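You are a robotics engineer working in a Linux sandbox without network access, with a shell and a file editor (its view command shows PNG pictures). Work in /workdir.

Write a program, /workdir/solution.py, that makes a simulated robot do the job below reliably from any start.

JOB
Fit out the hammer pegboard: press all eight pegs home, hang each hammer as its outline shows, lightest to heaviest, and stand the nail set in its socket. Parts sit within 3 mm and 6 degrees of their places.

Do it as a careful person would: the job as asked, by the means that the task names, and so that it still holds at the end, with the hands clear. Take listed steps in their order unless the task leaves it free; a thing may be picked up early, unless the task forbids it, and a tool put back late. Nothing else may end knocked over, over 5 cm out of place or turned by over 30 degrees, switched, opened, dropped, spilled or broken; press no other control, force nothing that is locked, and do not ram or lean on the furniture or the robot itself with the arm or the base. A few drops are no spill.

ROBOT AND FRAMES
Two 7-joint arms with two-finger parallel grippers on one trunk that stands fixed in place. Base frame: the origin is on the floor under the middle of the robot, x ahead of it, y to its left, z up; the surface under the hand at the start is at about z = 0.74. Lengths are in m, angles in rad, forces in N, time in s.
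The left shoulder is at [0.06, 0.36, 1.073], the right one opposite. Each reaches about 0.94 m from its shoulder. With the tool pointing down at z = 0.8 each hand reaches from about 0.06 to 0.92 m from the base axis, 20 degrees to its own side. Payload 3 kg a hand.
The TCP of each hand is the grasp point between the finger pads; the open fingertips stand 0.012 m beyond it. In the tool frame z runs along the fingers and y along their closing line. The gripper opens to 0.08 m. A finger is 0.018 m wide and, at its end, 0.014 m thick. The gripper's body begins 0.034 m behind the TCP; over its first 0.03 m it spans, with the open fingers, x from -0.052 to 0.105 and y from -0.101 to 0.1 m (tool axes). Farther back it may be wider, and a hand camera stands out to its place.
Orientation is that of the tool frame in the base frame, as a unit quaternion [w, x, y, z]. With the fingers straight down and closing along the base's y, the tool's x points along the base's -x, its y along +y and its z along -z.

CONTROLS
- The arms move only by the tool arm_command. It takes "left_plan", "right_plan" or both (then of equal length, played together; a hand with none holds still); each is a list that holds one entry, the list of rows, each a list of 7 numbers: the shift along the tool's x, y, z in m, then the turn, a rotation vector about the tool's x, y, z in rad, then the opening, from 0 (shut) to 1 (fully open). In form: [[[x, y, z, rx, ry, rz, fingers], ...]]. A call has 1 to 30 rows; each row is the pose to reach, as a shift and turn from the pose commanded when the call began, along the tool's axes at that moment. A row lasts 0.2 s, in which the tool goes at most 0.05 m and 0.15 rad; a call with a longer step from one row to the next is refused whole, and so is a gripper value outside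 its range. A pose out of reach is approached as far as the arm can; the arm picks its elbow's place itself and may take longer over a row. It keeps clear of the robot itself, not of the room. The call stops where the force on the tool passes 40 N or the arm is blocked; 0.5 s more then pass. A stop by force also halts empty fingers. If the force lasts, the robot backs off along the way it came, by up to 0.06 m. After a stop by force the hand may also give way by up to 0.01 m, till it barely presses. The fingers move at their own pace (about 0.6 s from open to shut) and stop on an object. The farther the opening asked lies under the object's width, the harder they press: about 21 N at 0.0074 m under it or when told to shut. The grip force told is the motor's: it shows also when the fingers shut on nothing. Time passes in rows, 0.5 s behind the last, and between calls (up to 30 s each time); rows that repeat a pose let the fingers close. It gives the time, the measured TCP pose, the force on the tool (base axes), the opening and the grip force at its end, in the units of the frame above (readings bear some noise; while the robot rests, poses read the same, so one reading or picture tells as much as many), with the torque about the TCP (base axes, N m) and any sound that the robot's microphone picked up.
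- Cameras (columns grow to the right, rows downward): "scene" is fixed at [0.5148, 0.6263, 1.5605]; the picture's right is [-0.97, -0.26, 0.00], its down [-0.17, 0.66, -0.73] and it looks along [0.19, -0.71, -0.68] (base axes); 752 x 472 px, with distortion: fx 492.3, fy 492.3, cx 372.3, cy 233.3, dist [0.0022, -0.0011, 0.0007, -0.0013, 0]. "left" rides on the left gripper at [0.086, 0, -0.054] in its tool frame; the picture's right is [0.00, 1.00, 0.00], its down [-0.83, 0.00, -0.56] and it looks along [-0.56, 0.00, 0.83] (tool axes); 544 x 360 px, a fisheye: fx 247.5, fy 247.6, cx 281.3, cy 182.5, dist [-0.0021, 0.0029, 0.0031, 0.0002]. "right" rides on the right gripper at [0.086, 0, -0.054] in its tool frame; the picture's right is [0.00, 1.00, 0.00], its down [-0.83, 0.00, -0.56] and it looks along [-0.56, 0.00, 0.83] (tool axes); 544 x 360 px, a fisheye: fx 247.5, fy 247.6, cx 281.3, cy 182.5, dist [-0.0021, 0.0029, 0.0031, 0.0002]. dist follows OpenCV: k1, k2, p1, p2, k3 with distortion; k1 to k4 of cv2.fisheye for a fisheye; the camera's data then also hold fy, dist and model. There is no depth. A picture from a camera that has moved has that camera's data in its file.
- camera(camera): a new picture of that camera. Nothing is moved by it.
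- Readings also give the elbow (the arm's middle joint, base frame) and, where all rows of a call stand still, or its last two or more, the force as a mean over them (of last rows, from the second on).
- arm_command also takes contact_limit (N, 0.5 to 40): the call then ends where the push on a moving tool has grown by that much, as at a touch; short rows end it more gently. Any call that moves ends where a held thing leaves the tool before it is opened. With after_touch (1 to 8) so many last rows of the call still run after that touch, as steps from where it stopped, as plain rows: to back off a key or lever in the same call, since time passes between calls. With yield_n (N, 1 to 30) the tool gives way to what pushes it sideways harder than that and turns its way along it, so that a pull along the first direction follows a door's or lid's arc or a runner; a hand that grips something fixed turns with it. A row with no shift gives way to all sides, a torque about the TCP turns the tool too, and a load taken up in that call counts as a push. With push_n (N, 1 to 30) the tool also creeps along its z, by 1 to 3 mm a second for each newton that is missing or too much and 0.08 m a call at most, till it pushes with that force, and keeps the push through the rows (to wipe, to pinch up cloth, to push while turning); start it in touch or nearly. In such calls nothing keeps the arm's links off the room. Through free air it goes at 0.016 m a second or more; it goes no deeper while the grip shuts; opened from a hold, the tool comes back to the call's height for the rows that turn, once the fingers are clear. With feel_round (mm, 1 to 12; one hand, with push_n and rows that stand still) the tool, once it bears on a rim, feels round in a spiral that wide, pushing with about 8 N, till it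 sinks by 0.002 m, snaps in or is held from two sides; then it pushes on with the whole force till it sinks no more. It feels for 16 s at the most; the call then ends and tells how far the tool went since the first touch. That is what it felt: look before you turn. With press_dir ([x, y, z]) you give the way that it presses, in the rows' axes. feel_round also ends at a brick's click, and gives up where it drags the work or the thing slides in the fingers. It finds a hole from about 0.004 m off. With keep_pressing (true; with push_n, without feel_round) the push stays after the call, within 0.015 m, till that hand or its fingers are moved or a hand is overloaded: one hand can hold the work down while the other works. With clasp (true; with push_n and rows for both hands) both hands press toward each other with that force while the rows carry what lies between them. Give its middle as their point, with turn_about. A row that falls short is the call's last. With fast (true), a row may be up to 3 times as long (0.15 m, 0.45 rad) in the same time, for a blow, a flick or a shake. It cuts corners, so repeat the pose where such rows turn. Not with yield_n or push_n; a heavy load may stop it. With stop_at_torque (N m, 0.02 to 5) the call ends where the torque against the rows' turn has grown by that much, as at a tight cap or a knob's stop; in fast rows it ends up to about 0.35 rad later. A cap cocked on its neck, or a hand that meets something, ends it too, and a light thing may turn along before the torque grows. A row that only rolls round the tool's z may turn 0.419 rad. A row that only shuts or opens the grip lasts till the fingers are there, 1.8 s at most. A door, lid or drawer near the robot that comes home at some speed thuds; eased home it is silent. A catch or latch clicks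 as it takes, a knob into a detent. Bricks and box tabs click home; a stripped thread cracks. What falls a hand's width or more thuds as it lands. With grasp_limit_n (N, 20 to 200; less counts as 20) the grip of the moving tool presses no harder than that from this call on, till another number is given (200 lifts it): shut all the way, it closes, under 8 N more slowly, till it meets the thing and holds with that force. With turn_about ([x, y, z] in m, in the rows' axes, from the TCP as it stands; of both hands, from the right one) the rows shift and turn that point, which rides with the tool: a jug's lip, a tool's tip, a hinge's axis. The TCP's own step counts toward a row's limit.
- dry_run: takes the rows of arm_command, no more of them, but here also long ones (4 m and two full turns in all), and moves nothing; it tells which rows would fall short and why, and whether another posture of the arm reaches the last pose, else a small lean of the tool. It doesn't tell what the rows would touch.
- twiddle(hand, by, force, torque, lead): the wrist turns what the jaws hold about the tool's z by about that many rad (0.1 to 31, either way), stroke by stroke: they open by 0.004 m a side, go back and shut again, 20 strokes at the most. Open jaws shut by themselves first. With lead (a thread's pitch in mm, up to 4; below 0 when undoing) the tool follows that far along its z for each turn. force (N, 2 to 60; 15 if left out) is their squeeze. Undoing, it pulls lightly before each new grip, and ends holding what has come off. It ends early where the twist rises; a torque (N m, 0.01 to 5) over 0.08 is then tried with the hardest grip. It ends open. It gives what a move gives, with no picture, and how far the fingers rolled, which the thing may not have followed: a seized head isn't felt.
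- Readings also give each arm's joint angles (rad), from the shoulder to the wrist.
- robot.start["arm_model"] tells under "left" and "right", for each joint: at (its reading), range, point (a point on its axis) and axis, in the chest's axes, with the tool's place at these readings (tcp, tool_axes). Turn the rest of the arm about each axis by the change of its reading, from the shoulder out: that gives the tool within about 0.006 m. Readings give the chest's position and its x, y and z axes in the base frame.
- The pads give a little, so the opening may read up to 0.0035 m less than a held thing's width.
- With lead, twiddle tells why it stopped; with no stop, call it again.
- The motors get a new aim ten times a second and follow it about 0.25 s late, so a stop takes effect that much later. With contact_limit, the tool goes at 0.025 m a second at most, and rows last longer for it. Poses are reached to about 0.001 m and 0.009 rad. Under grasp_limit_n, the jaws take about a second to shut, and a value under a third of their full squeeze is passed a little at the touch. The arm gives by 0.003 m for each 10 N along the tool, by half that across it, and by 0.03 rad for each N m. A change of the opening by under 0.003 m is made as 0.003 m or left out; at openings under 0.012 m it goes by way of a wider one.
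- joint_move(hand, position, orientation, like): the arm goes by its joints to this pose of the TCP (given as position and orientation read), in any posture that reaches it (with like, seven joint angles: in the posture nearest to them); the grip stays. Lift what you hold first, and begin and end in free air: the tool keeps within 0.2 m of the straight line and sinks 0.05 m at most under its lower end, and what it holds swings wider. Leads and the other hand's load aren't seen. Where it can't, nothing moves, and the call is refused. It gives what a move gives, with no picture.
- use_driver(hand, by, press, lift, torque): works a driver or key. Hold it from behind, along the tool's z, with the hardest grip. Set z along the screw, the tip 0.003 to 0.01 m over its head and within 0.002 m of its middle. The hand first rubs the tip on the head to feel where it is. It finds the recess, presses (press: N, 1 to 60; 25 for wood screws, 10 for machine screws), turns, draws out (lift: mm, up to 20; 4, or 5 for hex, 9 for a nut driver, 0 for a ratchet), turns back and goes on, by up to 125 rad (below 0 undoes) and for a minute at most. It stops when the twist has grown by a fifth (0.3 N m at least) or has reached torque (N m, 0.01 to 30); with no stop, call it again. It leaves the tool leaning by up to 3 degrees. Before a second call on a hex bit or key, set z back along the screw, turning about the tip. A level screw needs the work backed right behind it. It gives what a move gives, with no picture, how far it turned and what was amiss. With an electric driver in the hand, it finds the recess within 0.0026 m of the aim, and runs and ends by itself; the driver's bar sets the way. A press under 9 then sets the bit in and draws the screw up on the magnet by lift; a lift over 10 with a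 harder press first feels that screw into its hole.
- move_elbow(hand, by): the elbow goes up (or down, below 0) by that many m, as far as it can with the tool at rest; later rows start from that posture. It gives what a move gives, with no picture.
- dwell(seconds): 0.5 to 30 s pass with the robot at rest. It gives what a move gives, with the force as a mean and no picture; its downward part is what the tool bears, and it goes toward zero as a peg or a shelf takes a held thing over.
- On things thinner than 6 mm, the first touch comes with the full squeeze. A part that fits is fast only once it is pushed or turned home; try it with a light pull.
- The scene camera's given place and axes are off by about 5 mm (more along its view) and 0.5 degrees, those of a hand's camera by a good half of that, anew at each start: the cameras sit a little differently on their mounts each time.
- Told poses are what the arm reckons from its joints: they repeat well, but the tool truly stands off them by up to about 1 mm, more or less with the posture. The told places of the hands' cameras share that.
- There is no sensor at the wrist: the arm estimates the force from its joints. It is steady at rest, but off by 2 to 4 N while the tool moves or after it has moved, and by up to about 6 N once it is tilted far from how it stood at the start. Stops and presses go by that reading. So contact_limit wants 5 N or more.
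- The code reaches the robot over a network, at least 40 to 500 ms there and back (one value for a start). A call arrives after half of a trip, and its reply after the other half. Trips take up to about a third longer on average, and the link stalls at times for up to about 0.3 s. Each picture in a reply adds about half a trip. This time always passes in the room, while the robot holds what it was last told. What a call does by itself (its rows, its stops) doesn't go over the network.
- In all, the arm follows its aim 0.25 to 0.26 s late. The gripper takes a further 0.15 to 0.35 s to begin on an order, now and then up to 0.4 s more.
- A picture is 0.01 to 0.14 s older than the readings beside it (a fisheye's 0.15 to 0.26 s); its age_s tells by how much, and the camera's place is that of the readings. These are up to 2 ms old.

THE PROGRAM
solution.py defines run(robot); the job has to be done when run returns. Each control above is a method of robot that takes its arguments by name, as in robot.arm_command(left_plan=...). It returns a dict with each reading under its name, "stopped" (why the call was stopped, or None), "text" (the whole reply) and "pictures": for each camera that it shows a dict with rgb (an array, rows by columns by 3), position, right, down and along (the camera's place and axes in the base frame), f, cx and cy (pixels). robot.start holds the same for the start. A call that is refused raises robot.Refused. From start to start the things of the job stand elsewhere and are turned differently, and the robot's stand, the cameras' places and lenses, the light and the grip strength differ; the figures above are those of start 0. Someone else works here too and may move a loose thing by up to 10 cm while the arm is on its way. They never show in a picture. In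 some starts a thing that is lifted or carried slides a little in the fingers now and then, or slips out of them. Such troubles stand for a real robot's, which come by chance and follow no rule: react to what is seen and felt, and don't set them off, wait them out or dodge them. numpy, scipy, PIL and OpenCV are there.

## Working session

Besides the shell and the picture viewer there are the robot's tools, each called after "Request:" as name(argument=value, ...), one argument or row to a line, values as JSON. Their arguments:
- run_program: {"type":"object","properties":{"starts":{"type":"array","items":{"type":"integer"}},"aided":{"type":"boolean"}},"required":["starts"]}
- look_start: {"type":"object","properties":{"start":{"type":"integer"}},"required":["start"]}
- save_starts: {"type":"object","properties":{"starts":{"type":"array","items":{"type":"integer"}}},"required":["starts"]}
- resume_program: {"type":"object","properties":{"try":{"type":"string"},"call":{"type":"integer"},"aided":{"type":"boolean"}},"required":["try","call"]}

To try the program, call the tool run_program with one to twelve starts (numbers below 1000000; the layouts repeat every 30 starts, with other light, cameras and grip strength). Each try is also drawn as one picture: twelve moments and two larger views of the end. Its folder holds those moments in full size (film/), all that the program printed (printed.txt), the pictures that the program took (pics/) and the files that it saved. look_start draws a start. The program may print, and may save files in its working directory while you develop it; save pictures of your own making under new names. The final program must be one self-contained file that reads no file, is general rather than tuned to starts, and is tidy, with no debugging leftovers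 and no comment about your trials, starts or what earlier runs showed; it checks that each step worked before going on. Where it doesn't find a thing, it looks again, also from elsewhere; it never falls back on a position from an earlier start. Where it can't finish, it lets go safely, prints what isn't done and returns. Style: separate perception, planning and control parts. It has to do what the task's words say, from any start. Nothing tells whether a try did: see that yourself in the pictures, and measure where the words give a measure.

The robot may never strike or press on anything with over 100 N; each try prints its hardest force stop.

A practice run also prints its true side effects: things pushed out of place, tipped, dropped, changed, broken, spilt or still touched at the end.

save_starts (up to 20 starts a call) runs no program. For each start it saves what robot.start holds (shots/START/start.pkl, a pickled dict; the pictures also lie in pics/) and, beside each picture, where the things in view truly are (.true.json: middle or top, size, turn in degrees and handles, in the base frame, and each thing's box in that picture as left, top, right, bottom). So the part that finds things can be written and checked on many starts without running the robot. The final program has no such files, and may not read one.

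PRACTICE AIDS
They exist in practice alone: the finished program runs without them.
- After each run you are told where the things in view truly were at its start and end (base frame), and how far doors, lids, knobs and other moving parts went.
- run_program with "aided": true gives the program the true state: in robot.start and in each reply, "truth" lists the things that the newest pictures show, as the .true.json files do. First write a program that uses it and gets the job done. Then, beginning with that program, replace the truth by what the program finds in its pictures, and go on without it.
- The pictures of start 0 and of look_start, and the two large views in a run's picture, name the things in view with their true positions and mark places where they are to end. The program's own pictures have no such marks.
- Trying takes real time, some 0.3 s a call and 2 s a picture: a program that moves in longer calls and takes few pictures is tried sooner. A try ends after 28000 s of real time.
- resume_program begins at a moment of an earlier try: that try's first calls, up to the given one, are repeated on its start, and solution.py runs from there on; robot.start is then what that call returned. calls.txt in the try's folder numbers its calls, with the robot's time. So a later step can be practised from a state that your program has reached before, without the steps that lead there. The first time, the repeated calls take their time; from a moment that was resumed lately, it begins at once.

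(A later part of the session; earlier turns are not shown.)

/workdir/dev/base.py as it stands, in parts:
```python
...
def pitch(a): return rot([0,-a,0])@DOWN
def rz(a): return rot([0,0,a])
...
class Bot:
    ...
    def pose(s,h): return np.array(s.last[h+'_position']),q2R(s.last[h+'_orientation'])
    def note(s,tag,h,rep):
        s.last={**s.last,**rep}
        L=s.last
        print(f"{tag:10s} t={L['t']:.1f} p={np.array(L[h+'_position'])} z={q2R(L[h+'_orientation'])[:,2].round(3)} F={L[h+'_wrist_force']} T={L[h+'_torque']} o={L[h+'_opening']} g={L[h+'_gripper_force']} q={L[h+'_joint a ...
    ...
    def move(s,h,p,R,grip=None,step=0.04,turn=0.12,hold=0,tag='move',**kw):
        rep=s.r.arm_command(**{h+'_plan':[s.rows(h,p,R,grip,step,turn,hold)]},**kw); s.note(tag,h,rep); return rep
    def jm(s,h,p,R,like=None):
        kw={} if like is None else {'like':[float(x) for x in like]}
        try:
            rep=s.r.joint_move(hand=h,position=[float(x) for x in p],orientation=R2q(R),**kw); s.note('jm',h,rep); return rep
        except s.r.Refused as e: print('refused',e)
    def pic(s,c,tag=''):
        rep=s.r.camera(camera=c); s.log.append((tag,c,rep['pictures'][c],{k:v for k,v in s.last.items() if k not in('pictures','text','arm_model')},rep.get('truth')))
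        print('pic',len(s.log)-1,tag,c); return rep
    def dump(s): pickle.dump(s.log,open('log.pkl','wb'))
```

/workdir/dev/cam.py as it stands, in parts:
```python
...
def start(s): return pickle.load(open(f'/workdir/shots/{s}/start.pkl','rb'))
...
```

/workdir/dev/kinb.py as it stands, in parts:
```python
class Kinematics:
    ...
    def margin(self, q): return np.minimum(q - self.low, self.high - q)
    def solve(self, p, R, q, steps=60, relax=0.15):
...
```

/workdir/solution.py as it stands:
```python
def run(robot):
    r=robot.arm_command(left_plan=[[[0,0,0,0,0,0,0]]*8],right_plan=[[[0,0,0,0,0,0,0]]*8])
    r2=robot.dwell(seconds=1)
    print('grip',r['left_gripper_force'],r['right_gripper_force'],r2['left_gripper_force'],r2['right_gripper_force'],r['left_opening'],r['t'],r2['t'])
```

Request:
run_program(
  starts=[1,2,4,5,6,7,8,9,10,11,12,13],
  aided=true,
)

```text
start 1: the program ran to its end; ended at 5 s after 2 calls; force stops 0; side effects: none; picture: runs/008_start1/film.png
truly, at the start (base frame, m): yellow tack hammer middle [0.663, -0.177, 0.748], turned -100.0 degrees; green curved claw hammer middle [0.706, -0.318, 0.751], turned -96.0 degrees; black straight claw hammer middle [0.675, 0.218, 0.752], turned -79.0 degrees; white cross peen hammer middle [0.705, 0.043, 0.753], turned -102.0 degrees; nail set middle [0.684, -0.434, 0.756], turned -90.0 degrees; hammer peg middle [0.622, -0.041, 0.782], turned -90.0 degrees; hammer peg middle [0.622, -0.089, 0.782], turned -90.0 degrees; hammer peg middle [0.664, -0.041, 0.782], turned -90.0 degrees; hammer peg middle [0.664, -0.089, 0.782], turned -90.0 degrees; hammer peg middle [0.706, -0.041, 0.782], turned -90.0 degrees; hammer peg middle [0.706, -0.089, 0.782], turned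 -90.0 degrees; hammer peg middle [0.748, -0.041, 0.782], turned -90.0 degrees; hammer peg middle [0.748, -0.089, 0.782], turned -90.0 degrees
truly, at the end (base frame, m): yellow tack hammer middle [0.663, -0.177, 0.748], turned -100.0 degrees; green curved claw hammer middle [0.706, -0.318, 0.751], turned -96.0 degrees; black straight claw hammer middle [0.675, 0.218, 0.752], turned -79.0 degrees; white cross peen hammer middle [0.705, 0.043, 0.753], turned -102.0 degrees; nail set middle [0.684, -0.434, 0.756], turned -90.0 degrees; hammer peg middle [0.622, -0.041, 0.782], turned -90.0 degrees; hammer peg middle [0.622, -0.089, 0.782], turned -90.0 degrees; hammer peg middle [0.664, -0.041, 0.782], turned -90.0 degrees; hammer peg middle [0.664, -0.089, 0.782], turned -90.0 degrees; hammer peg middle [0.706, -0.041, 0.782], turned -90.0 degrees; hammer peg middle [0.706, -0.089, 0.782], turned -90.0 degrees; hammer peg middle [0.748, -0.041, 0.782], turned -90.0 degrees; hammer peg middle [0.748, -0.089, 0.782], turned -90.0 degrees
grip 26.4 26.6 26.5 26.8 0.0 3.1 4.9

start 2: the program ran to its end; ended at 5 s after 2 calls; force stops 0; side effects: none; picture: runs/008_start2/film.png
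truly, at the start (base frame, m): yellow tack hammer middle [0.679, -0.157, 0.748], turned -93.0 degrees; green curved claw hammer middle [0.727, -0.294, 0.751], turned -87.0 degrees; black straight claw hammer middle [0.682, 0.272, 0.752], turned -79.0 degrees; white cross peen hammer middle [0.704, 0.111, 0.753], turned -86.0 degrees; nail set middle [0.684, -0.384, 0.756], turned -90.0 degrees; hammer peg middle [0.622, 0.009, 0.782], turned -90.0 degrees; hammer peg middle [0.622, -0.039, 0.782], turned -90.0 degrees; hammer peg middle [0.664, 0.009, 0.782], turned -90.0 degrees; hammer peg middle [0.664, -0.039, 0.782], turned -90.0 degrees; hammer peg middle [0.706, 0.009, 0.782], turned -90.0 degrees; hammer peg middle [0.706, -0.039, 0.782], turned -90.0 degrees; hammer peg middle [0.748, 0.009, 0.782], turned -90.0 degrees; hammer peg middle [0.748, -0.039, 0.782], turned -90.0 degrees
truly, at the end (base frame, m): yellow tack hammer middle [0.679, -0.157, 0.748], turned -93.0 degrees; green curved claw hammer middle [0.727, -0.294, 0.751], turned -87.0 degrees; black straight claw hammer middle [0.682, 0.272, 0.752], turned -79.0 degrees; white cross peen hammer middle [0.704, 0.111, 0.753], turned -86.0 degrees; nail set middle [0.684, -0.384, 0.756], turned -90.0 degrees; hammer peg middle [0.622, 0.009, 0.782], turned -90.0 degrees; hammer peg middle [0.622, -0.039, 0.782], turned -90.0 degrees; hammer peg middle [0.664, 0.009, 0.782], turned -90.0 degrees; hammer peg middle [0.664, -0.039, 0.782], turned -90.0 degrees; hammer peg middle [0.706, 0.009, 0.782], turned -90.0 degrees; hammer peg middle [0.706, -0.039, 0.782], turned -90.0 degrees; hammer peg middle [0.748, 0.009, 0.782], turned -90.0 degrees; hammer peg middle [0.748, -0.039, 0.782], turned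 -90.0 degrees
grip 20.8 17.8 20.0 18.6 0.0 3.2 5.2

start 4: the program ran to its end; ended at 5 s after 2 calls; force stops 0; side effects: none; picture: runs/008_start4/film.png
truly, at the start (base frame, m): yellow tack hammer middle [0.662, -0.077, 0.748], turned -100.0 degrees; green curved claw hammer middle [0.703, -0.244, 0.751], turned -86.0 degrees; black straight claw hammer middle [0.679, 0.333, 0.752], turned -91.0 degrees; white cross peen hammer middle [0.744, 0.167, 0.753], turned -100.0 degrees; nail set middle [0.684, -0.334, 0.756], turned -90.0 degrees; hammer peg middle [0.622, 0.059, 0.782], turned -90.0 degrees; hammer peg middle [0.622, 0.011, 0.782], turned -90.0 degrees; hammer peg middle [0.664, 0.059, 0.782], turned -90.0 degrees; hammer peg middle [0.664, 0.011, 0.782], turned -90.0 degrees; hammer peg middle [0.706, 0.059, 0.782], turned -90.0 degrees; hammer peg middle [0.706, 0.011, 0.782], turned -90.0 degrees; hammer peg middle [0.748, 0.059, 0.782], turned -90.0 degrees; hammer peg middle [0.748, 0.011, 0.782], turned -90.0 degrees
truly, at the end (base frame, m): yellow tack hammer middle [0.662, -0.077, 0.748], turned -100.0 degrees; green curved claw hammer middle [0.703, -0.244, 0.751], turned -86.0 degrees; black straight claw hammer middle [0.679, 0.333, 0.752], turned -91.0 degrees; white cross peen hammer middle [0.744, 0.167, 0.753], turned -100.0 degrees; nail set middle [0.684, -0.334, 0.756], turned -90.0 degrees; hammer peg middle [0.622, 0.059, 0.782], turned -90.0 degrees; hammer peg middle [0.622, 0.011, 0.782], turned -90.0 degrees; hammer peg middle [0.664, 0.059, 0.782], turned -90.0 degrees; hammer peg middle [0.664, 0.011, 0.782], turned -90.0 degrees; hammer peg middle [0.706, 0.059, 0.782], turned -90.0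 degrees; hammer peg middle [0.706, 0.011, 0.782], turned -90.0 degrees; hammer peg middle [0.748, 0.059, 0.782], turned -90.0 degrees; hammer peg middle [0.748, 0.011, 0.782], turned -90.0 degrees
grip 31.0 29.9 30.8 30.2 0.0 3.0 4.6

start 5: the program ran to its end; ended at 5 s after 2 calls; force stops 0; side effects: none; picture: runs/008_start5/film.png
truly, at the start (base frame, m): yellow tack hammer middle [0.704, -0.148, 0.748], turned -97.0 degrees; green curved claw hammer middle [0.717, -0.276, 0.751], turned -94.0 degrees; black straight claw hammer middle [0.668, 0.284, 0.752], turned -84.0 degrees; white cross peen hammer middle [0.703, 0.137, 0.753], turned -98.0 degrees; nail set middle [0.684, -0.384, 0.756], turned -90.0 degrees; hammer peg middle [0.622, 0.009, 0.782], turned -90.0 degrees; hammer peg middle [0.622, -0.039, 0.782], turned -90.0 degrees; hammer peg middle [0.664, 0.009, 0.782], turned -90.0 degrees; hammer peg middle [0.664, -0.039, 0.782], turned -90.0 degrees; hammer peg middle [0.706, 0.009, 0.782], turned -90.0 degrees; hammer peg middle [0.706, -0.039, 0.782], turned -90.0 degrees; hammer peg middle [0.748, 0.009, 0.782], turned -90.0 degrees; hammer peg middle [0.748, -0.039, 0.782], turned -90.0 degrees
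truly, at the end (base frame, m): yellow tack hammer middle [0.704, -0.148, 0.748], turned -97.0 degrees; green curved claw hammer middle [0.717, -0.276, 0.751], turned -94.0 degrees; black straight claw hammer middle [0.668, 0.284, 0.752], turned -84.0 degrees; white cross peen hammer middle [0.703, 0.137, 0.753], turned -98.0 degrees; nail set middle [0.684, -0.384, 0.756], turned -90.0 degrees; hammer peg middle [0.622, 0.009, 0.782], turned -90.0 degrees; hammer peg middle [0.622, -0.039, 0.782], turned -90.0 degrees; hammer peg middle [0.664, 0.009, 0.782], turned -90.0 degrees; hammer peg middle [0.664, -0.039, 0.782], turned -90.0 degrees; hammer peg middle [0.706, 0.009, 0.782], turned -90.0 degrees; hammer peg middle [0.706, -0.039, 0.782], turned -90.0 degrees; hammer peg middle [0.748, 0.009, 0.782], turned -90.0 degrees; hammer peg middle [0.748, -0.039, 0.782], turned -90.0 degrees
grip 21.9 24.3 22.0 24.4 0.0 3.1 4.9

start 6: the program ran to its end; ended at 5 s after 2 calls; force stops 0; side effects: none; picture: runs/008_start6/film.png
truly, at the start (base frame, m): yellow tack hammer middle [0.701, -0.135, 0.748], turned -96.0 degrees; green curved claw hammer middle [0.679, -0.31, 0.751], turned -88.0 degrees; black straight claw hammer middle [0.691, 0.288, 0.752], turned -84.0 degrees; white cross peen hammer middle [0.709, 0.111, 0.753], turned -100.0 degrees; nail set middle [0.684, -0.384, 0.756], turned -90.0 degrees; hammer peg middle [0.622, 0.009, 0.782], turned -90.0 degrees; hammer peg middle [0.622, -0.039, 0.782], turned -90.0 degrees; hammer peg middle [0.664, 0.009, 0.782], turned -90.0 degrees; hammer peg middle [0.664, -0.039, 0.782], turned -90.0 degrees; hammer peg middle [0.706, 0.009, 0.782], turned -90.0 degrees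; hammer peg middle [0.706, -0.039, 0.782], turned -90.0 degrees; hammer peg middle [0.748, 0.009, 0.782], turned -90.0 degrees; hammer peg middle [0.748, -0.039, 0.782], turned -90.0 degrees
truly, at the end (base frame, m): yellow tack hammer middle [0.701, -0.135, 0.748], turned -96.0 degrees; green curved claw hammer middle [0.679, -0.31, 0.751], turned -88.0 degrees; black straight claw hammer middle [0.691, 0.288, 0.752], turned -84.0 degrees; white cross peen hammer middle [0.709, 0.111, 0.753], turned -100.0 degrees; nail set middle [0.684, -0.384, 0.756], turned -90.0 degrees; hammer peg middle [0.622, 0.009, 0.782], turned -90.0 degrees; hammer peg middle [0.622, -0.039, 0.782], turned -90.0 degrees; hammer peg middle [0.664, 0.009, 0.782], turned -90.0 degrees; hammer peg middle [0.664, -0.039, 0.782], turned -90.0 degrees; hammer peg middle [0.706, 0.009, 0.782], turned -90.0 degrees; hammer peg middle [0.706, -0.039, 0.782], turned -90.0 degrees; hammer peg middle [0.748, 0.009, 0.782], turned -90.0 degrees; hammer peg middle [0.748, -0.039, 0.782], turned -90.0 degrees
grip 17.2 17.5 17.5 17.1 0.0 3.0 4.7

start 7: the program ran to its end; ended at 5 s after 2 calls; force stops 0; side effects: none; picture: runs/008_start7/film.png
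truly, at the start (base frame, m): yellow tack hammer middle [0.671, -0.143, 0.748], turned -85.0 degrees; green curved claw hammer middle [0.697, -0.284, 0.751], turned -80.0 degrees; black straight claw hammer middle [0.71, 0.289, 0.752], turned -83.0 degrees; white cross peen hammer middle [0.693, 0.098, 0.753], turned -101.0 degrees; nail set middle [0.684, -0.384, 0.756], turned -90.0 degrees; hammer peg middle [0.622, 0.009, 0.782], turned -90.0 degrees; hammer peg middle [0.622, -0.039, 0.782], turned -90.0 degrees; hammer peg middle [0.664, 0.009, 0.782], turned -90.0 degrees; hammer peg middle [0.664, -0.039, 0.782], turned -90.0 degrees; hammer peg middle [0.706, 0.009, 0.782], turned -90.0 degrees; hammer peg middle [0.706, -0.039, 0.782], turned -90.0 degrees; hammer peg middle [0.748, 0.009, 0.782], turned -90.0 degrees; hammer peg middle [0.748, -0.039, 0.782], turned -90.0 degrees
truly, at the end (base frame, m): yellow tack hammer middle [0.671, -0.143, 0.748], turned -85.0 degrees; green curved claw hammer middle [0.697, -0.284, 0.751], turned -80.0 degrees; black straight claw hammer middle [0.71, 0.289, 0.752], turned -83.0 degrees; white cross peen hammer middle [0.693, 0.098, 0.753], turned -101.0 degrees; nail set middle [0.684, -0.384, 0.756], turned -90.0 degrees; hammer peg middle [0.622, 0.009, 0.782], turned -90.0 degrees; hammer peg middle [0.622, -0.039, 0.782], turned -90.0 degrees; hammer peg middle [0.664, 0.009, 0.782], turned -90.0 degrees; hammer peg middle [0.664, -0.039, 0.782], turned -90.0 degrees; hammer peg middle [0.706, 0.009, 0.782], turned -90.0 degrees; hammer peg middle [0.706, -0.039, 0.782], turned -90.0 degrees; hammer peg middle [0.748, 0.009, 0.782], turned -90.0 degrees; hammer peg middle [0.748, -0.039, 0.782], turned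 -90.0 degrees
grip 27.3 26.9 27.8 26.9 0.0 3.3 4.9

start 8: the program ran to its end; ended at 5 s after 2 calls; force stops 0; side effects: none; picture: runs/008_start8/film.png
truly, at the start (base frame, m): yellow tack hammer middle [0.664, -0.158, 0.748], turned -80.0 degrees; green curved claw hammer middle [0.717, -0.298, 0.751], turned -97.0 degrees; black straight claw hammer middle [0.714, 0.261, 0.752], turned -90.0 degrees; white cross peen hammer middle [0.658, 0.111, 0.753], turned -92.0 degrees; nail set middle [0.684, -0.384, 0.756], turned -90.0 degrees; hammer peg middle [0.622, 0.009, 0.782], turned -90.0 degrees; hammer peg middle [0.622, -0.039, 0.782], turned -90.0 degrees; hammer peg middle [0.664, 0.009, 0.782], turned -90.0 degrees; hammer peg middle [0.664, -0.039, 0.782], turned -90.0 degrees; hammer peg middle [0.706, 0.009, 0.782], turned -90.0 degrees; hammer peg middle [0.706, -0.039, 0.782], turned -90.0 degrees; hammer peg middle [0.748, 0.009, 0.782], turned -90.0 degrees; hammer peg middle [0.748, -0.039, 0.782], turned -90.0 degrees
truly, at the end (base frame, m): yellow tack hammer middle [0.664, -0.158, 0.748], turned -80.0 degrees; green curved claw hammer middle [0.717, -0.298, 0.751], turned -97.0 degrees; black straight claw hammer middle [0.714, 0.261, 0.752], turned -90.0 degrees; white cross peen hammer middle [0.658, 0.111, 0.753], turned -92.0 degrees; nail set middle [0.684, -0.384, 0.756], turned -90.0 degrees; hammer peg middle [0.622, 0.009, 0.782], turned -90.0 degrees; hammer peg middle [0.622, -0.039, 0.782], turned -90.0 degrees; hammer peg middle [0.664, 0.009, 0.782], turned -90.0 degrees; hammer peg middle [0.664, -0.039, 0.782], turned -90.0 degrees; hammer peg middle [0.706, 0.009, 0.782], turned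 -90.0 degrees; hammer peg middle [0.706, -0.039, 0.782], turned -90.0 degrees; hammer peg middle [0.748, 0.009, 0.782], turned -90.0 degrees; hammer peg middle [0.748, -0.039, 0.782], turned -90.0 degrees
grip 19.6 21.1 20.1 21.4 0.0 3.0 4.6

start 9: the program ran to its end; ended at 5 s after 2 calls; force stops 0; side effects: none; picture: runs/008_start9/film.png
truly, at the start (base frame, m): yellow tack hammer middle [0.71, -0.177, 0.748], turned -85.0 degrees; green curved claw hammer middle [0.688, -0.299, 0.751], turned -92.0 degrees; black straight claw hammer middle [0.693, 0.226, 0.752], turned -89.0 degrees; white cross peen hammer middle [0.714, 0.094, 0.753], turned -82.0 degrees; nail set middle [0.684, -0.384, 0.756], turned -90.0 degrees; hammer peg middle [0.622, 0.009, 0.782], turned -90.0 degrees; hammer peg middle [0.622, -0.039, 0.782], turned -90.0 degrees; hammer peg middle [0.664, 0.009, 0.782], turned -90.0 degrees; hammer peg middle [0.664, -0.039, 0.782], turned -90.0 degrees; hammer peg middle [0.706, 0.009, 0.782], turned -90.0 degrees; hammer peg middle [0.706, -0.039, 0.782], turned -90.0 degrees; hammer peg middle [0.748, 0.009, 0.782], turned -90.0 degrees; hammer peg middle [0.748, -0.039, 0.782], turned -90.0 degrees
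truly, at the end (base frame, m): yellow tack hammer middle [0.71, -0.177, 0.748], turned -85.0 degrees; green curved claw hammer middle [0.688, -0.299, 0.751], turned -92.0 degrees; black straight claw hammer middle [0.693, 0.226, 0.752], turned -89.0 degrees; white cross peen hammer middle [0.714, 0.094, 0.753], turned -82.0 degrees; nail set middle [0.684, -0.384, 0.756], turned -90.0 degrees; hammer peg middle [0.622, 0.009, 0.782], turned -90.0 degrees; hammer peg middle [0.622, -0.039, 0.782], turned -90.0 degrees; hammer peg middle [0.664, 0.009, 0.782], turned -90.0 degrees; hammer peg middle [0.664, -0.039, 0.782], turned -90.0 degrees; hammer peg middle [0.706, 0.009, 0.782], turned -90.0 degrees; hammer peg middle [0.706, -0.039, 0.782], turned -90.0 degrees; hammer peg middle [0.748, 0.009, 0.782], turned -90.0 degrees; hammer peg middle [0.748, -0.039, 0.782], turned -90.0 degrees
grip 27.6 27.2 27.5 27.3 0.0 3.0 4.7

start 10: the program ran to its end; ended at 4 s after 2 calls; force stops 0; side effects: none; picture: runs/008_start10/film.png
truly, at the start (base frame, m): yellow tack hammer middle [0.724, -0.162, 0.748], turned -92.0 degrees; green curved claw hammer middle [0.705, -0.301, 0.751], turned -86.0 degrees; black straight claw hammer middle [0.693, 0.279, 0.752], turned -94.0 degrees; white cross peen hammer middle [0.666, 0.112, 0.753], turned -81.0 degrees; nail set middle [0.684, -0.384, 0.756], turned -90.0 degrees; hammer peg middle [0.622, 0.009, 0.782], turned -90.0 degrees; hammer peg middle [0.622, -0.039, 0.782], turned -90.0 degrees; hammer peg middle [0.664, 0.009, 0.782], turned -90.0 degrees; hammer peg middle [0.664, -0.039, 0.782], turned -90.0 degrees; hammer peg middle [0.706, 0.009, 0.782], turned -90.0 degrees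; hammer peg middle [0.706, -0.039, 0.782], turned -90.0 degrees; hammer peg middle [0.748, 0.009, 0.782], turned -90.0 degrees; hammer peg middle [0.748, -0.039, 0.782], turned -90.0 degrees
truly, at the end (base frame, m): yellow tack hammer middle [0.724, -0.162, 0.748], turned -92.0 degrees; green curved claw hammer middle [0.705, -0.301, 0.751], turned -86.0 degrees; black straight claw hammer middle [0.693, 0.279, 0.752], turned -94.0 degrees; white cross peen hammer middle [0.666, 0.112, 0.753], turned -81.0 degrees; nail set middle [0.684, -0.384, 0.756], turned -90.0 degrees; hammer peg middle [0.622, 0.009, 0.782], turned -90.0 degrees; hammer peg middle [0.622, -0.039, 0.782], turned -90.0 degrees; hammer peg middle [0.664, 0.009, 0.782], turned -90.0 degrees; hammer peg middle [0.664, -0.039, 0.782], turned -90.0 degrees; hammer peg middle [0.706, 0.009, 0.782], turned -90.0 degrees; hammer peg middle [0.706, -0.039, 0.782], turned -90.0 degrees; hammer peg middle [0.748, 0.009, 0.782], turned -90.0 degrees; hammer peg middle [0.748, -0.039, 0.782], turned -90.0 degrees
grip 22.6 23.4 22.3 24.1 0.0 2.8 4.4

start 11: the program ran to its end; ended at 5 s after 2 calls; force stops 0; side effects: none; picture: runs/008_start11/film.png
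truly, at the start (base frame, m): yellow tack hammer middle [0.666, -0.24, 0.748], turned -82.0 degrees; green curved claw hammer middle [0.696, -0.397, 0.751], turned -83.0 degrees; black straight claw hammer middle [0.688, 0.172, 0.752], turned -84.0 degrees; white cross peen hammer middle [0.749, 0.015, 0.753], turned -81.0 degrees; nail set middle [0.684, -0.484, 0.756], turned -90.0 degrees; hammer peg middle [0.622, -0.091, 0.782], turned -90.0 degrees; hammer peg middle [0.622, -0.139, 0.782], turned -90.0 degrees; hammer peg middle [0.664, -0.091, 0.782], turned -90.0 degrees; hammer peg middle [0.664, -0.139, 0.782], turned -90.0 degrees; hammer peg middle [0.706, -0.091, 0.782], turned -90.0 degrees; hammer peg middle [0.706, -0.139, 0.782], turned -90.0 degrees; hammer peg middle [0.748, -0.091, 0.782], turned -90.0 degrees; hammer peg middle [0.748, -0.139, 0.782], turned -90.0 degrees
truly, at the end (base frame, m): yellow tack hammer middle [0.666, -0.24, 0.748], turned -82.0 degrees; green curved claw hammer middle [0.696, -0.397, 0.751], turned -83.0 degrees; black straight claw hammer middle [0.688, 0.172, 0.752], turned -84.0 degrees; white cross peen hammer middle [0.749, 0.015, 0.753], turned -81.0 degrees; nail set middle [0.684, -0.484, 0.756], turned -90.0 degrees; hammer peg middle [0.622, -0.091, 0.782], turned -90.0 degrees; hammer peg middle [0.622, -0.139, 0.782], turned -90.0 degrees; hammer peg middle [0.664, -0.091, 0.782], turned -90.0 degrees; hammer peg middle [0.664, -0.139, 0.782], turned -90.0 degrees; hammer peg middle [0.706, -0.091, 0.782], turned -90.0 degrees; hammer peg middle [0.706, -0.139, 0.782], turned -90.0 degrees; hammer peg middle [0.748, -0.091, 0.782], turned -90.0 degrees; hammer peg middle [0.748, -0.139, 0.782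], turned -90.0 degrees
grip 16.5 17.5 16.7 18.0 0.0 3.1 4.7

start 12: the program ran to its end; ended at 5 s after 2 calls; force stops 0; side effects: none; picture: runs/008_start12/film.png
truly, at the start (base frame, m): yellow tack hammer middle [0.705, -0.185, 0.748], turned -95.0 degrees; green curved claw hammer middle [0.691, -0.331, 0.751], turned -101.0 degrees; black straight claw hammer middle [0.672, 0.223, 0.752], turned -83.0 degrees; white cross peen hammer middle [0.698, 0.059, 0.753], turned -101.0 degrees; nail set middle [0.684, -0.434, 0.756], turned -90.0 degrees; hammer peg middle [0.622, -0.041, 0.782], turned -90.0 degrees; hammer peg middle [0.622, -0.089, 0.782], turned -90.0 degrees; hammer peg middle [0.664, -0.041, 0.782], turned -90.0 degrees; hammer peg middle [0.664, -0.089, 0.782], turned -90.0 degrees; hammer peg middle [0.706, -0.041, 0.782], turned -90.0 degrees; hammer peg middle [0.706, -0.089, 0.782], turned -90.0 degrees; hammer peg middle [0.748, -0.041, 0.782], turned -90.0 degrees; hammer peg middle [0.748, -0.089, 0.782], turned -90.0 degrees
truly, at the end (base frame, m): yellow tack hammer middle [0.705, -0.185, 0.748], turned -95.0 degrees; green curved claw hammer middle [0.691, -0.331, 0.751], turned -101.0 degrees; black straight claw hammer middle [0.672, 0.223, 0.752], turned -83.0 degrees; white cross peen hammer middle [0.698, 0.059, 0.753], turned -101.0 degrees; nail set middle [0.684, -0.434, 0.756], turned -90.0 degrees; hammer peg middle [0.622, -0.041, 0.782], turned -90.0 degrees; hammer peg middle [0.622, -0.089, 0.782], turned -90.0 degrees; hammer peg middle [0.664, -0.041, 0.782], turned -90.0 degrees; hammer peg middle [0.664, -0.089, 0.782], turned -90.0 degrees; hammer peg middle [0.706,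 -0.041, 0.782], turned -90.0 degrees; hammer peg middle [0.706, -0.089, 0.782], turned -90.0 degrees; hammer peg middle [0.748, -0.041, 0.782], turned -90.0 degrees; hammer peg middle [0.748, -0.089, 0.782], turned -90.0 degrees
grip 30.5 34.1 31.3 34.5 0.0 3.0 4.7

start 13: the program ran to its end; ended at 5 s after 2 calls; force stops 0; side effects: none; picture: runs/008_start13/film.png
truly, at the start (base frame, m): yellow tack hammer middle [0.652, -0.156, 0.748], turned -96.0 degrees; green curved claw hammer middle [0.695, -0.276, 0.751], turned -92.0 degrees; black straight claw hammer middle [0.718, 0.285, 0.752], turned -87.0 degrees; white cross peen hammer middle [0.684, 0.109, 0.753], turned -73.0 degrees; nail set middle [0.684, -0.384, 0.756], turned -90.0 degrees; hammer peg middle [0.622, 0.009, 0.782], turned -90.0 degrees; hammer peg middle [0.622, -0.039, 0.782], turned -90.0 degrees; hammer peg middle [0.664, 0.009, 0.782], turned -90.0 degrees; hammer peg middle [0.664, -0.039, 0.782], turned -90.0 degrees; hammer peg middle [0.706, 0.009, 0.782], turned -90.0 degrees; hammer peg middle [0.706, -0.039, 0.782], turned -90.0 degrees; hammer peg middle [0.748, 0.009, 0.782], turned -90.0 degrees; hammer peg middle [0.748, -0.039, 0.782], turned -90.0 degrees
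truly, at the end (base frame, m): yellow tack hammer middle [0.652, -0.156, 0.748], turned -96.0 degrees; green curved claw hammer middle [0.695, -0.276, 0.751], turned -92.0 degrees; black straight claw hammer middle [0.718, 0.285, 0.752], turned -87.0 degrees; white cross peen hammer middle [0.684, 0.109, 0.753], turned -73.0 degrees; nail set middle [0.684, -0.384, 0.756], turned -90.0 degrees; hammer peg middle [0.622, 0.009, 0.782], turned -90.0 degrees; hammer peg middle [0.622, -0.039, 0.782], turned -90.0 degrees; hammer peg middle [0.664, 0.009, 0.782], turned -90.0 degrees; hammer peg middle [0.664, -0.039, 0.782], turned -90.0 degrees; hammer peg middle [0.706, 0.009, 0.782], turned -90.0 degrees; hammer peg middle [0.706, -0.039, 0.782], turned -90.0 degrees; hammer peg middle [0.748, 0.009, 0.782], turned -90.0 degrees; hammer peg middle [0.748, -0.039, 0.782], turned -90.0 degrees
grip 18.6 18.7 18.4 18.5 0.0 3.3 5.0
```

```bash
cd /workdir; cat > dev/e6.py <<'EOF'
import io,contextlib
rng=np.random.default_rng(0)
def thing(rep,name):
    c=[t for t in rep['truth'] if name in t['name']]
    return c[0] if c else None
def show(b,h,name,tag):
    t=thing(b.pic(h,name+' '+tag),name); print('>>',tag,t and (t['centre'],t['yaw'],t['tilt']),b.last[h+'_position'],b.last[h+'_opening'],b.last[h+'_gripper_force'],b.last[h+'_wrist_force'],b.last[h+'_joint angles'])
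def best(K,p,R,n=40):
    s=np.array([0,0.9,0.2,1.7,-1.7,0.3,-1.4])+rng.normal(0,0.2,(n,7))
    q,ok=K.solve(np.tile(p,(n,1)),np.tile(R,(n,1,1)),s,steps=40); q=q[ok]; return q[K.margin(q).min(1).argmax()]
def run(robot):
    b=Bot(robot); K={h:Kinematics(robot.start['arm_model'][h],np.array(robot.start['chest position'])) for h in('left','right')}
    for h,name,L,off,tests in [('left','white',0.24,-0.002,[0.05,0.06,0.072]),('left','black',0.258,-0.002,[0.06,0.072]),('right','green',0.25,0,[0.072]),('right','yellow',0.225,0.0035,[0.072])]:
      first=True
      for s in tests:
        t=thing(b.pic('scene'),name); a=np.radians(t['yaw']+90); u=np.array([np.cos(a),np.sin(a),0]); v=np.array([-u[1],u[0],0])
        P=np.array(t['centre'])+u*(L/2-s)-v*off; P[2]=0.7565
        R=rz(a)@pitch(0.47)@rz(np.pi); print('>> TEST',name,s,t['centre'],t['yaw'],t['tilt'])
        if first:
            if name=='green': b.move('left',(0.4,0.5,1.15),b.pose('left')[1])
            p0=np.array([0.62,P[1],1.05]); q=best(K[h],p0,R); print('>> like',q); b.jm(h,p0,R,q); print('>> got',b.last[h+'_joint angles']); b.pic(h,name+' high')
            b.move(h,P+[-0.03,0,0.14],R); b.pic(h,name+' mid'); first=False
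        b.move(h,P+[0,0,0.06],R,grip=0.6); b.pic(h,name+' pre'); b.move(h,P,R,step=0.01,contact_limit=8)
        b.move(h,P,R,grip=0,hold=7,tag='shut'); show(b,h,name,'shut')
        b.move(h,P+[0,0,0.03],R,step=0.005,hold=3,tag='lift'); show(b,h,name,'lift')
        rep=robot.dwell(seconds=5); b.note('dwell',h,rep); show(b,h,name,'dwell')
        b.move(h,P+[0,0,0.001],R,step=0.005); b.move(h,P+[0,0,0.001],R,grip=0.6,hold=3); b.move(h,P+[0,0,0.1],R)
    b.dump(); print(' '*1500)
EOF
cat dev/base.py dev/kinb.py dev/e6.py > solution.py
```

```text
(no output)
```

Request:
run_program(
  starts=[23],
  aided=true,
)

```text
start 23: the program ran to its end; ended at 173 s after 108 calls; force stops 0; side effects: none; picture: runs/009_start23/film.png
truly, at the start (base frame, m): yellow tack hammer middle [0.664, -0.042, 0.748], turned -90.0 degrees; green curved claw hammer middle [0.685, -0.175, 0.751], turned -90.0 degrees; black straight claw hammer middle [0.713, 0.384, 0.752], turned -80.0 degrees; white cross peen hammer middle [0.728, 0.228, 0.753], turned -95.0 degrees; nail set middle [0.684, -0.284, 0.756], turned -90.0 degrees; hammer peg middle [0.622, 0.109, 0.782], turned -90.0 degrees; hammer peg middle [0.622, 0.061, 0.782], turned -90.0 degrees; hammer peg middle [0.664, 0.109, 0.782], turned -90.0 degrees; hammer peg middle [0.664, 0.061, 0.782], turned -90.0 degrees; hammer peg middle [0.706, 0.109, 0.782], turned -90.0 degrees; hammer peg middle [0.706, 0.061, 0.782], turned -90.0 degrees; hammer peg middle [0.748, 0.109, 0.782], turned -90.0 degrees; hammer peg middle [0.748, 0.061, 0.782], turned -90.0 degrees
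truly, at the end (base frame, m): yellow tack hammer middle [0.664, -0.043, 0.749], turned -90.0 degrees; green curved claw hammer middle [0.685, -0.176, 0.751], turned -90.0 degrees; black straight claw hammer middle [0.714, 0.384, 0.752], turned -80.0 degrees; white cross peen hammer middle [0.729, 0.228, 0.753], turned -95.0 degrees; nail set middle [0.684, -0.284, 0.756], turned -90.0 degrees; hammer peg middle [0.622, 0.109, 0.782], turned -90.0 degrees; hammer peg middle [0.622, 0.061, 0.782], turned -90.0 degrees; hammer peg middle [0.664, 0.109, 0.782], turned -90.0 degrees; hammer peg middle [0.664, 0.061, 0.782], turned -90.0 degrees; hammer peg middle [0.706, 0.109, 0.782], turned -90.0 degrees; hammer peg middle [0.706, 0.061, 0.782], turned -90.0 degrees; hammer peg middle [0.748, 0.109, 0.782], turned -90.0 degrees; hammer peg middle [0.748, 0.061, 0.782], turned -90.0 degrees; worn face middle [0.583, -0.4, 0.757], turned -90.0 degrees; scrap tray middle [0.71, -0.45, 0.753], turned -90.0 degrees; worn face middle [0.583, -0.465, 0.757], turned -90.0 degrees
43, 0.565, -1.696]
dwell      t=167.6 p=[ 0.7048 -0.0457  0.7859] z=[ 0.453  0.004 -0.892] F=[0.4, 2.4, -4.6] T=[-0.29, -0.32, -0.21] o=0.0143 g=41.7 q=[-0.082, 0.96, 0.609, 1.66, -1.443, 0.565, -1.696] stop=None pics=[]
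pic 42 yellow dwell right
>> dwell ([0.664, -0.043, 0.778], -90.0, 90) [0.7048, -0.0457, 0.7859] 0.0143 41.7 [0.4, 2.4, -4.6] [-0.082, 0.96, 0.609, 1.66, -1.443, 0.565, -1.696]
move       t=169.7 p=[ 0.7043 -0.0457  0.758 ] z=[ 0.453  0.004 -0.892] F=[1.4, 1.5, -0.9] T=[-0.14, -0.12, 0.16] o=0.0143 g=41.5 q=[-0.054, 1.012, 0.572, 1.623, -1.484, 0.545, -1.663] stop=None pics=[]
move       t=171.1 p=[ 0.7043 -0.0454  0.7571] z=[ 0.451 -0.004 -0.892] F=[0.3, 1.4, 0.6] T=[-0.32, 0.01, 0.11] o=0.0483 g=0.0 q=[-0.049, 1.014, 0.571, 1.618, -1.482, 0.553, -1.665] stop=None pics=[]
move       t=172.5 p=[ 0.7045 -0.0453  0.8563] z=[ 0.451 -0.003 -0.892] F=[1.0, 2.0, -0.6] T=[-0.29, 0.08, -0.14] o=0.0483 g=0.2 q=[-0.148, 0.829, 0.7, 1.73, -1.321, 0.63, -1.796] stop=None pics=[]
```

```bash
cd /workdir; grep "^>>\|refused\|stopped in" runs/*_start23/printed.txt | cut -c1-200
```

```text
>> TEST white 0.05 [0.728, 0.228, 0.753] -95.0 89
>> like [-1.4273  0.392   1.6929  2.2973 -0.8863  0.5678 -2.359 ]
>> got [-1.417, 0.422, 1.691, 2.292, -0.92, 0.593, -2.339]
>> shut ([0.728, 0.228, 0.753], -95.0, 89) [0.7985, 0.2236, 0.7568] 0.0214 41.9 [1.5, 0.1, 0.0] [-0.408, 1.159, 0.682, 1.491, -1.422, 0.473, -2.187]
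>> lift ([0.727, 0.228, 0.782], -95.0, 89) [0.798, 0.2244, 0.7858] 0.0214 42.1 [1.8, -0.5, -5.1] [-0.433, 1.098, 0.71, 1.536, -1.381, 0.494, -2.213]
>> dwell ([0.727, 0.228, 0.782], -95.0, 89) [0.798, 0.2244, 0.7858] 0.0214 42.0 [1.7, -0.4, -4.9] [-0.433, 1.098, 0.71, 1.536, -1.379, 0.494, -2.213]
>> TEST white 0.06 [0.728, 0.228, 0.753] -95.0 89
>> shut ([0.728, 0.228, 0.753], -95.0, 89) [0.7883, 0.2248, 0.7564] 0.0206 42.1 [1.0, 1.1, 0.8] [-0.421, 1.134, 0.675, 1.534, -1.461, 0.456, -2.142]
>> lift ([0.728, 0.228, 0.783], -95.0, 89) [0.7872, 0.2247, 0.7863] 0.0206 42.2 [1.3, 0.7, -4.6] [-0.445, 1.072, 0.703, 1.585, -1.417, 0.473, -2.164]
>> dwell ([0.728, 0.228, 0.783], -95.0, 89) [0.7873, 0.2247, 0.7863] 0.0206 42.3 [1.4, 0.6, -4.6] [-0.445, 1.072, 0.703, 1.585, -1.417, 0.473, -2.164]
>> TEST white 0.072 [0.728, 0.228, 0.753] -95.0 89
>> shut ([0.728, 0.229, 0.753], -95.0, 89) [0.7757, 0.2263, 0.7562] 0.0197 42.2 [1.5, -0.8, -0.1] [-0.428, 1.103, 0.665, 1.585, -1.485, 0.449, -2.1]
>> lift ([0.729, 0.229, 0.784], -96.0, 89) [0.776, 0.2256, 0.7864] 0.0195 42.4 [1.3, 0.0, -6.0] [-0.463, 1.049, 0.702, 1.63, -1.424, 0.457, -2.152]
>> dwell ([0.729, 0.228, 0.784], -96.0, 89) [0.776, 0.2256, 0.7863] 0.0195 41.9 [1.2, -0.1, -5.9] [-0.463, 1.049, 0.702, 1.63, -1.424, 0.457, -2.152]
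>> TEST black 0.06 [0.713, 0.384, 0.752] -80.0 90
>> like [ 0.3566 -0.1041 -0.4317  2.4088 -0.238   0.3678 -2.8482]
>> got [0.361, -0.105, -0.436, 2.407, -0.232, 0.372, -2.848]
>> shut ([0.713, 0.385, 0.752], -80.0, 90) [0.7805, 0.3985, 0.7564] 0.0216 41.8 [1.7, -0.4, 1.2] [0.093, 0.911, -0.131, 1.754, 0.169, 0.019, -3.093]
>> lift ([0.713, 0.385, 0.783], -81.0, 90) [0.7804, 0.398, 0.7875] 0.0216 42.4 [2.0, -1.6, -3.5] [0.11, 0.838, -0.147, 1.792, 0.208, 0.059, -3.135]
>> dwell ([0.713, 0.385, 0.783], -81.0, 90) [0.7804, 0.398, 0.7875] 0.0216 41.8 [2.1, -1.5, -3.5] [0.11, 0.838, -0.145, 1.792, 0.208, 0.059, -3.135]
>> TEST black 0.072 [0.713, 0.385, 0.752] -81.0 90
>> shut ([0.714, 0.384, 0.752], -81.0, 90) [0.7689, 0.3953, 0.756] 0.0208 42.3 [0.4, -2.0, 0.9] [0.052, 0.885, -0.084, 1.81, 0.152, -0.023, -3.128]
>> lift ([0.714, 0.384, 0.782], -80.0, 90) [0.7694, 0.3962, 0.7865] 0.0208 41.9 [0.5, -0.5, -3.9] [0.091, 0.815, -0.12, 1.84, 0.204, 0.03, -3.159]
>> dwell ([0.714, 0.384, 0.783], -80.0, 90) [0.7694, 0.3962, 0.7865] 0.0208 42.4 [0.3, -0.3, -3.9] [0.091, 0.815, -0.12, 1.84, 0.204, 0.03, -3.159]
>> TEST green 0.072 [0.685, -0.175, 0.751] -90.0 90
>> like [ 0.2061 -0.0104  0.1172  2.2926 -0.3468  0.4338 -2.5338]
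>> got [0.239, -0.01, 0.084, 2.29, -0.347, 0.44, -2.534]
>> shut ([0.685, -0.176, 0.751], -90.0, 90) [0.7385, -0.175, 0.7561] 0.0199 41.7 [1.2, 2.8, 0.1] [0.321, 0.869, -0.122, 1.785, -0.632, 0.049, -2.253]
>> lift ([0.685, -0.175, 0.782], -90.0, 90) [0.738, -0.1748, 0.7866] 0.0199 42.2 [1.2, 5.4, -3.7] [0.293, 0.792, -0.084, 1.824, -0.634, 0.091, -2.276]
>> dwell ([0.685, -0.175, 0.782], -90.0, 90) [0.738, -0.1748, 0.7866] 0.0199 42.4 [1.1, 5.5, -3.8] [0.293, 0.792, -0.084, 1.824, -0.634, 0.091, -2.276]
>> TEST yellow 0.072 [0.664, -0.042, 0.748] -90.0 90
>> like [-0.5122  0.3243  1.1197  2.0296 -0.8567  0.7153 -2.0193]
>> got [-0.49, 0.311, 1.094, 2.032, -0.834, 0.707, -2.032]
>> shut ([0.664, -0.043, 0.749], -90.0, 90) [0.7044, -0.0454, 0.7567] 0.0143 42.3 [2.8, 1.3, 0.4] [-0.037, 1.007, 0.555, 1.62, -1.477, 0.539, -1.66]
>> lift ([0.664, -0.043, 0.778], -90.0, 90) [0.7048, -0.0457, 0.786] 0.0143 42.0 [0.4, 2.3, -4.6] [-0.082, 0.96, 0.609, 1.66, -1.443, 0.565, -1.696]
>> dwell ([0.664, -0.043, 0.778], -90.0, 90) [0.7048, -0.0457, 0.7859] 0.0143 41.7 [0.4, 2.4, -4.6] [-0.082, 0.96, 0.609, 1.66, -1.443, 0.565, -1.696]
```

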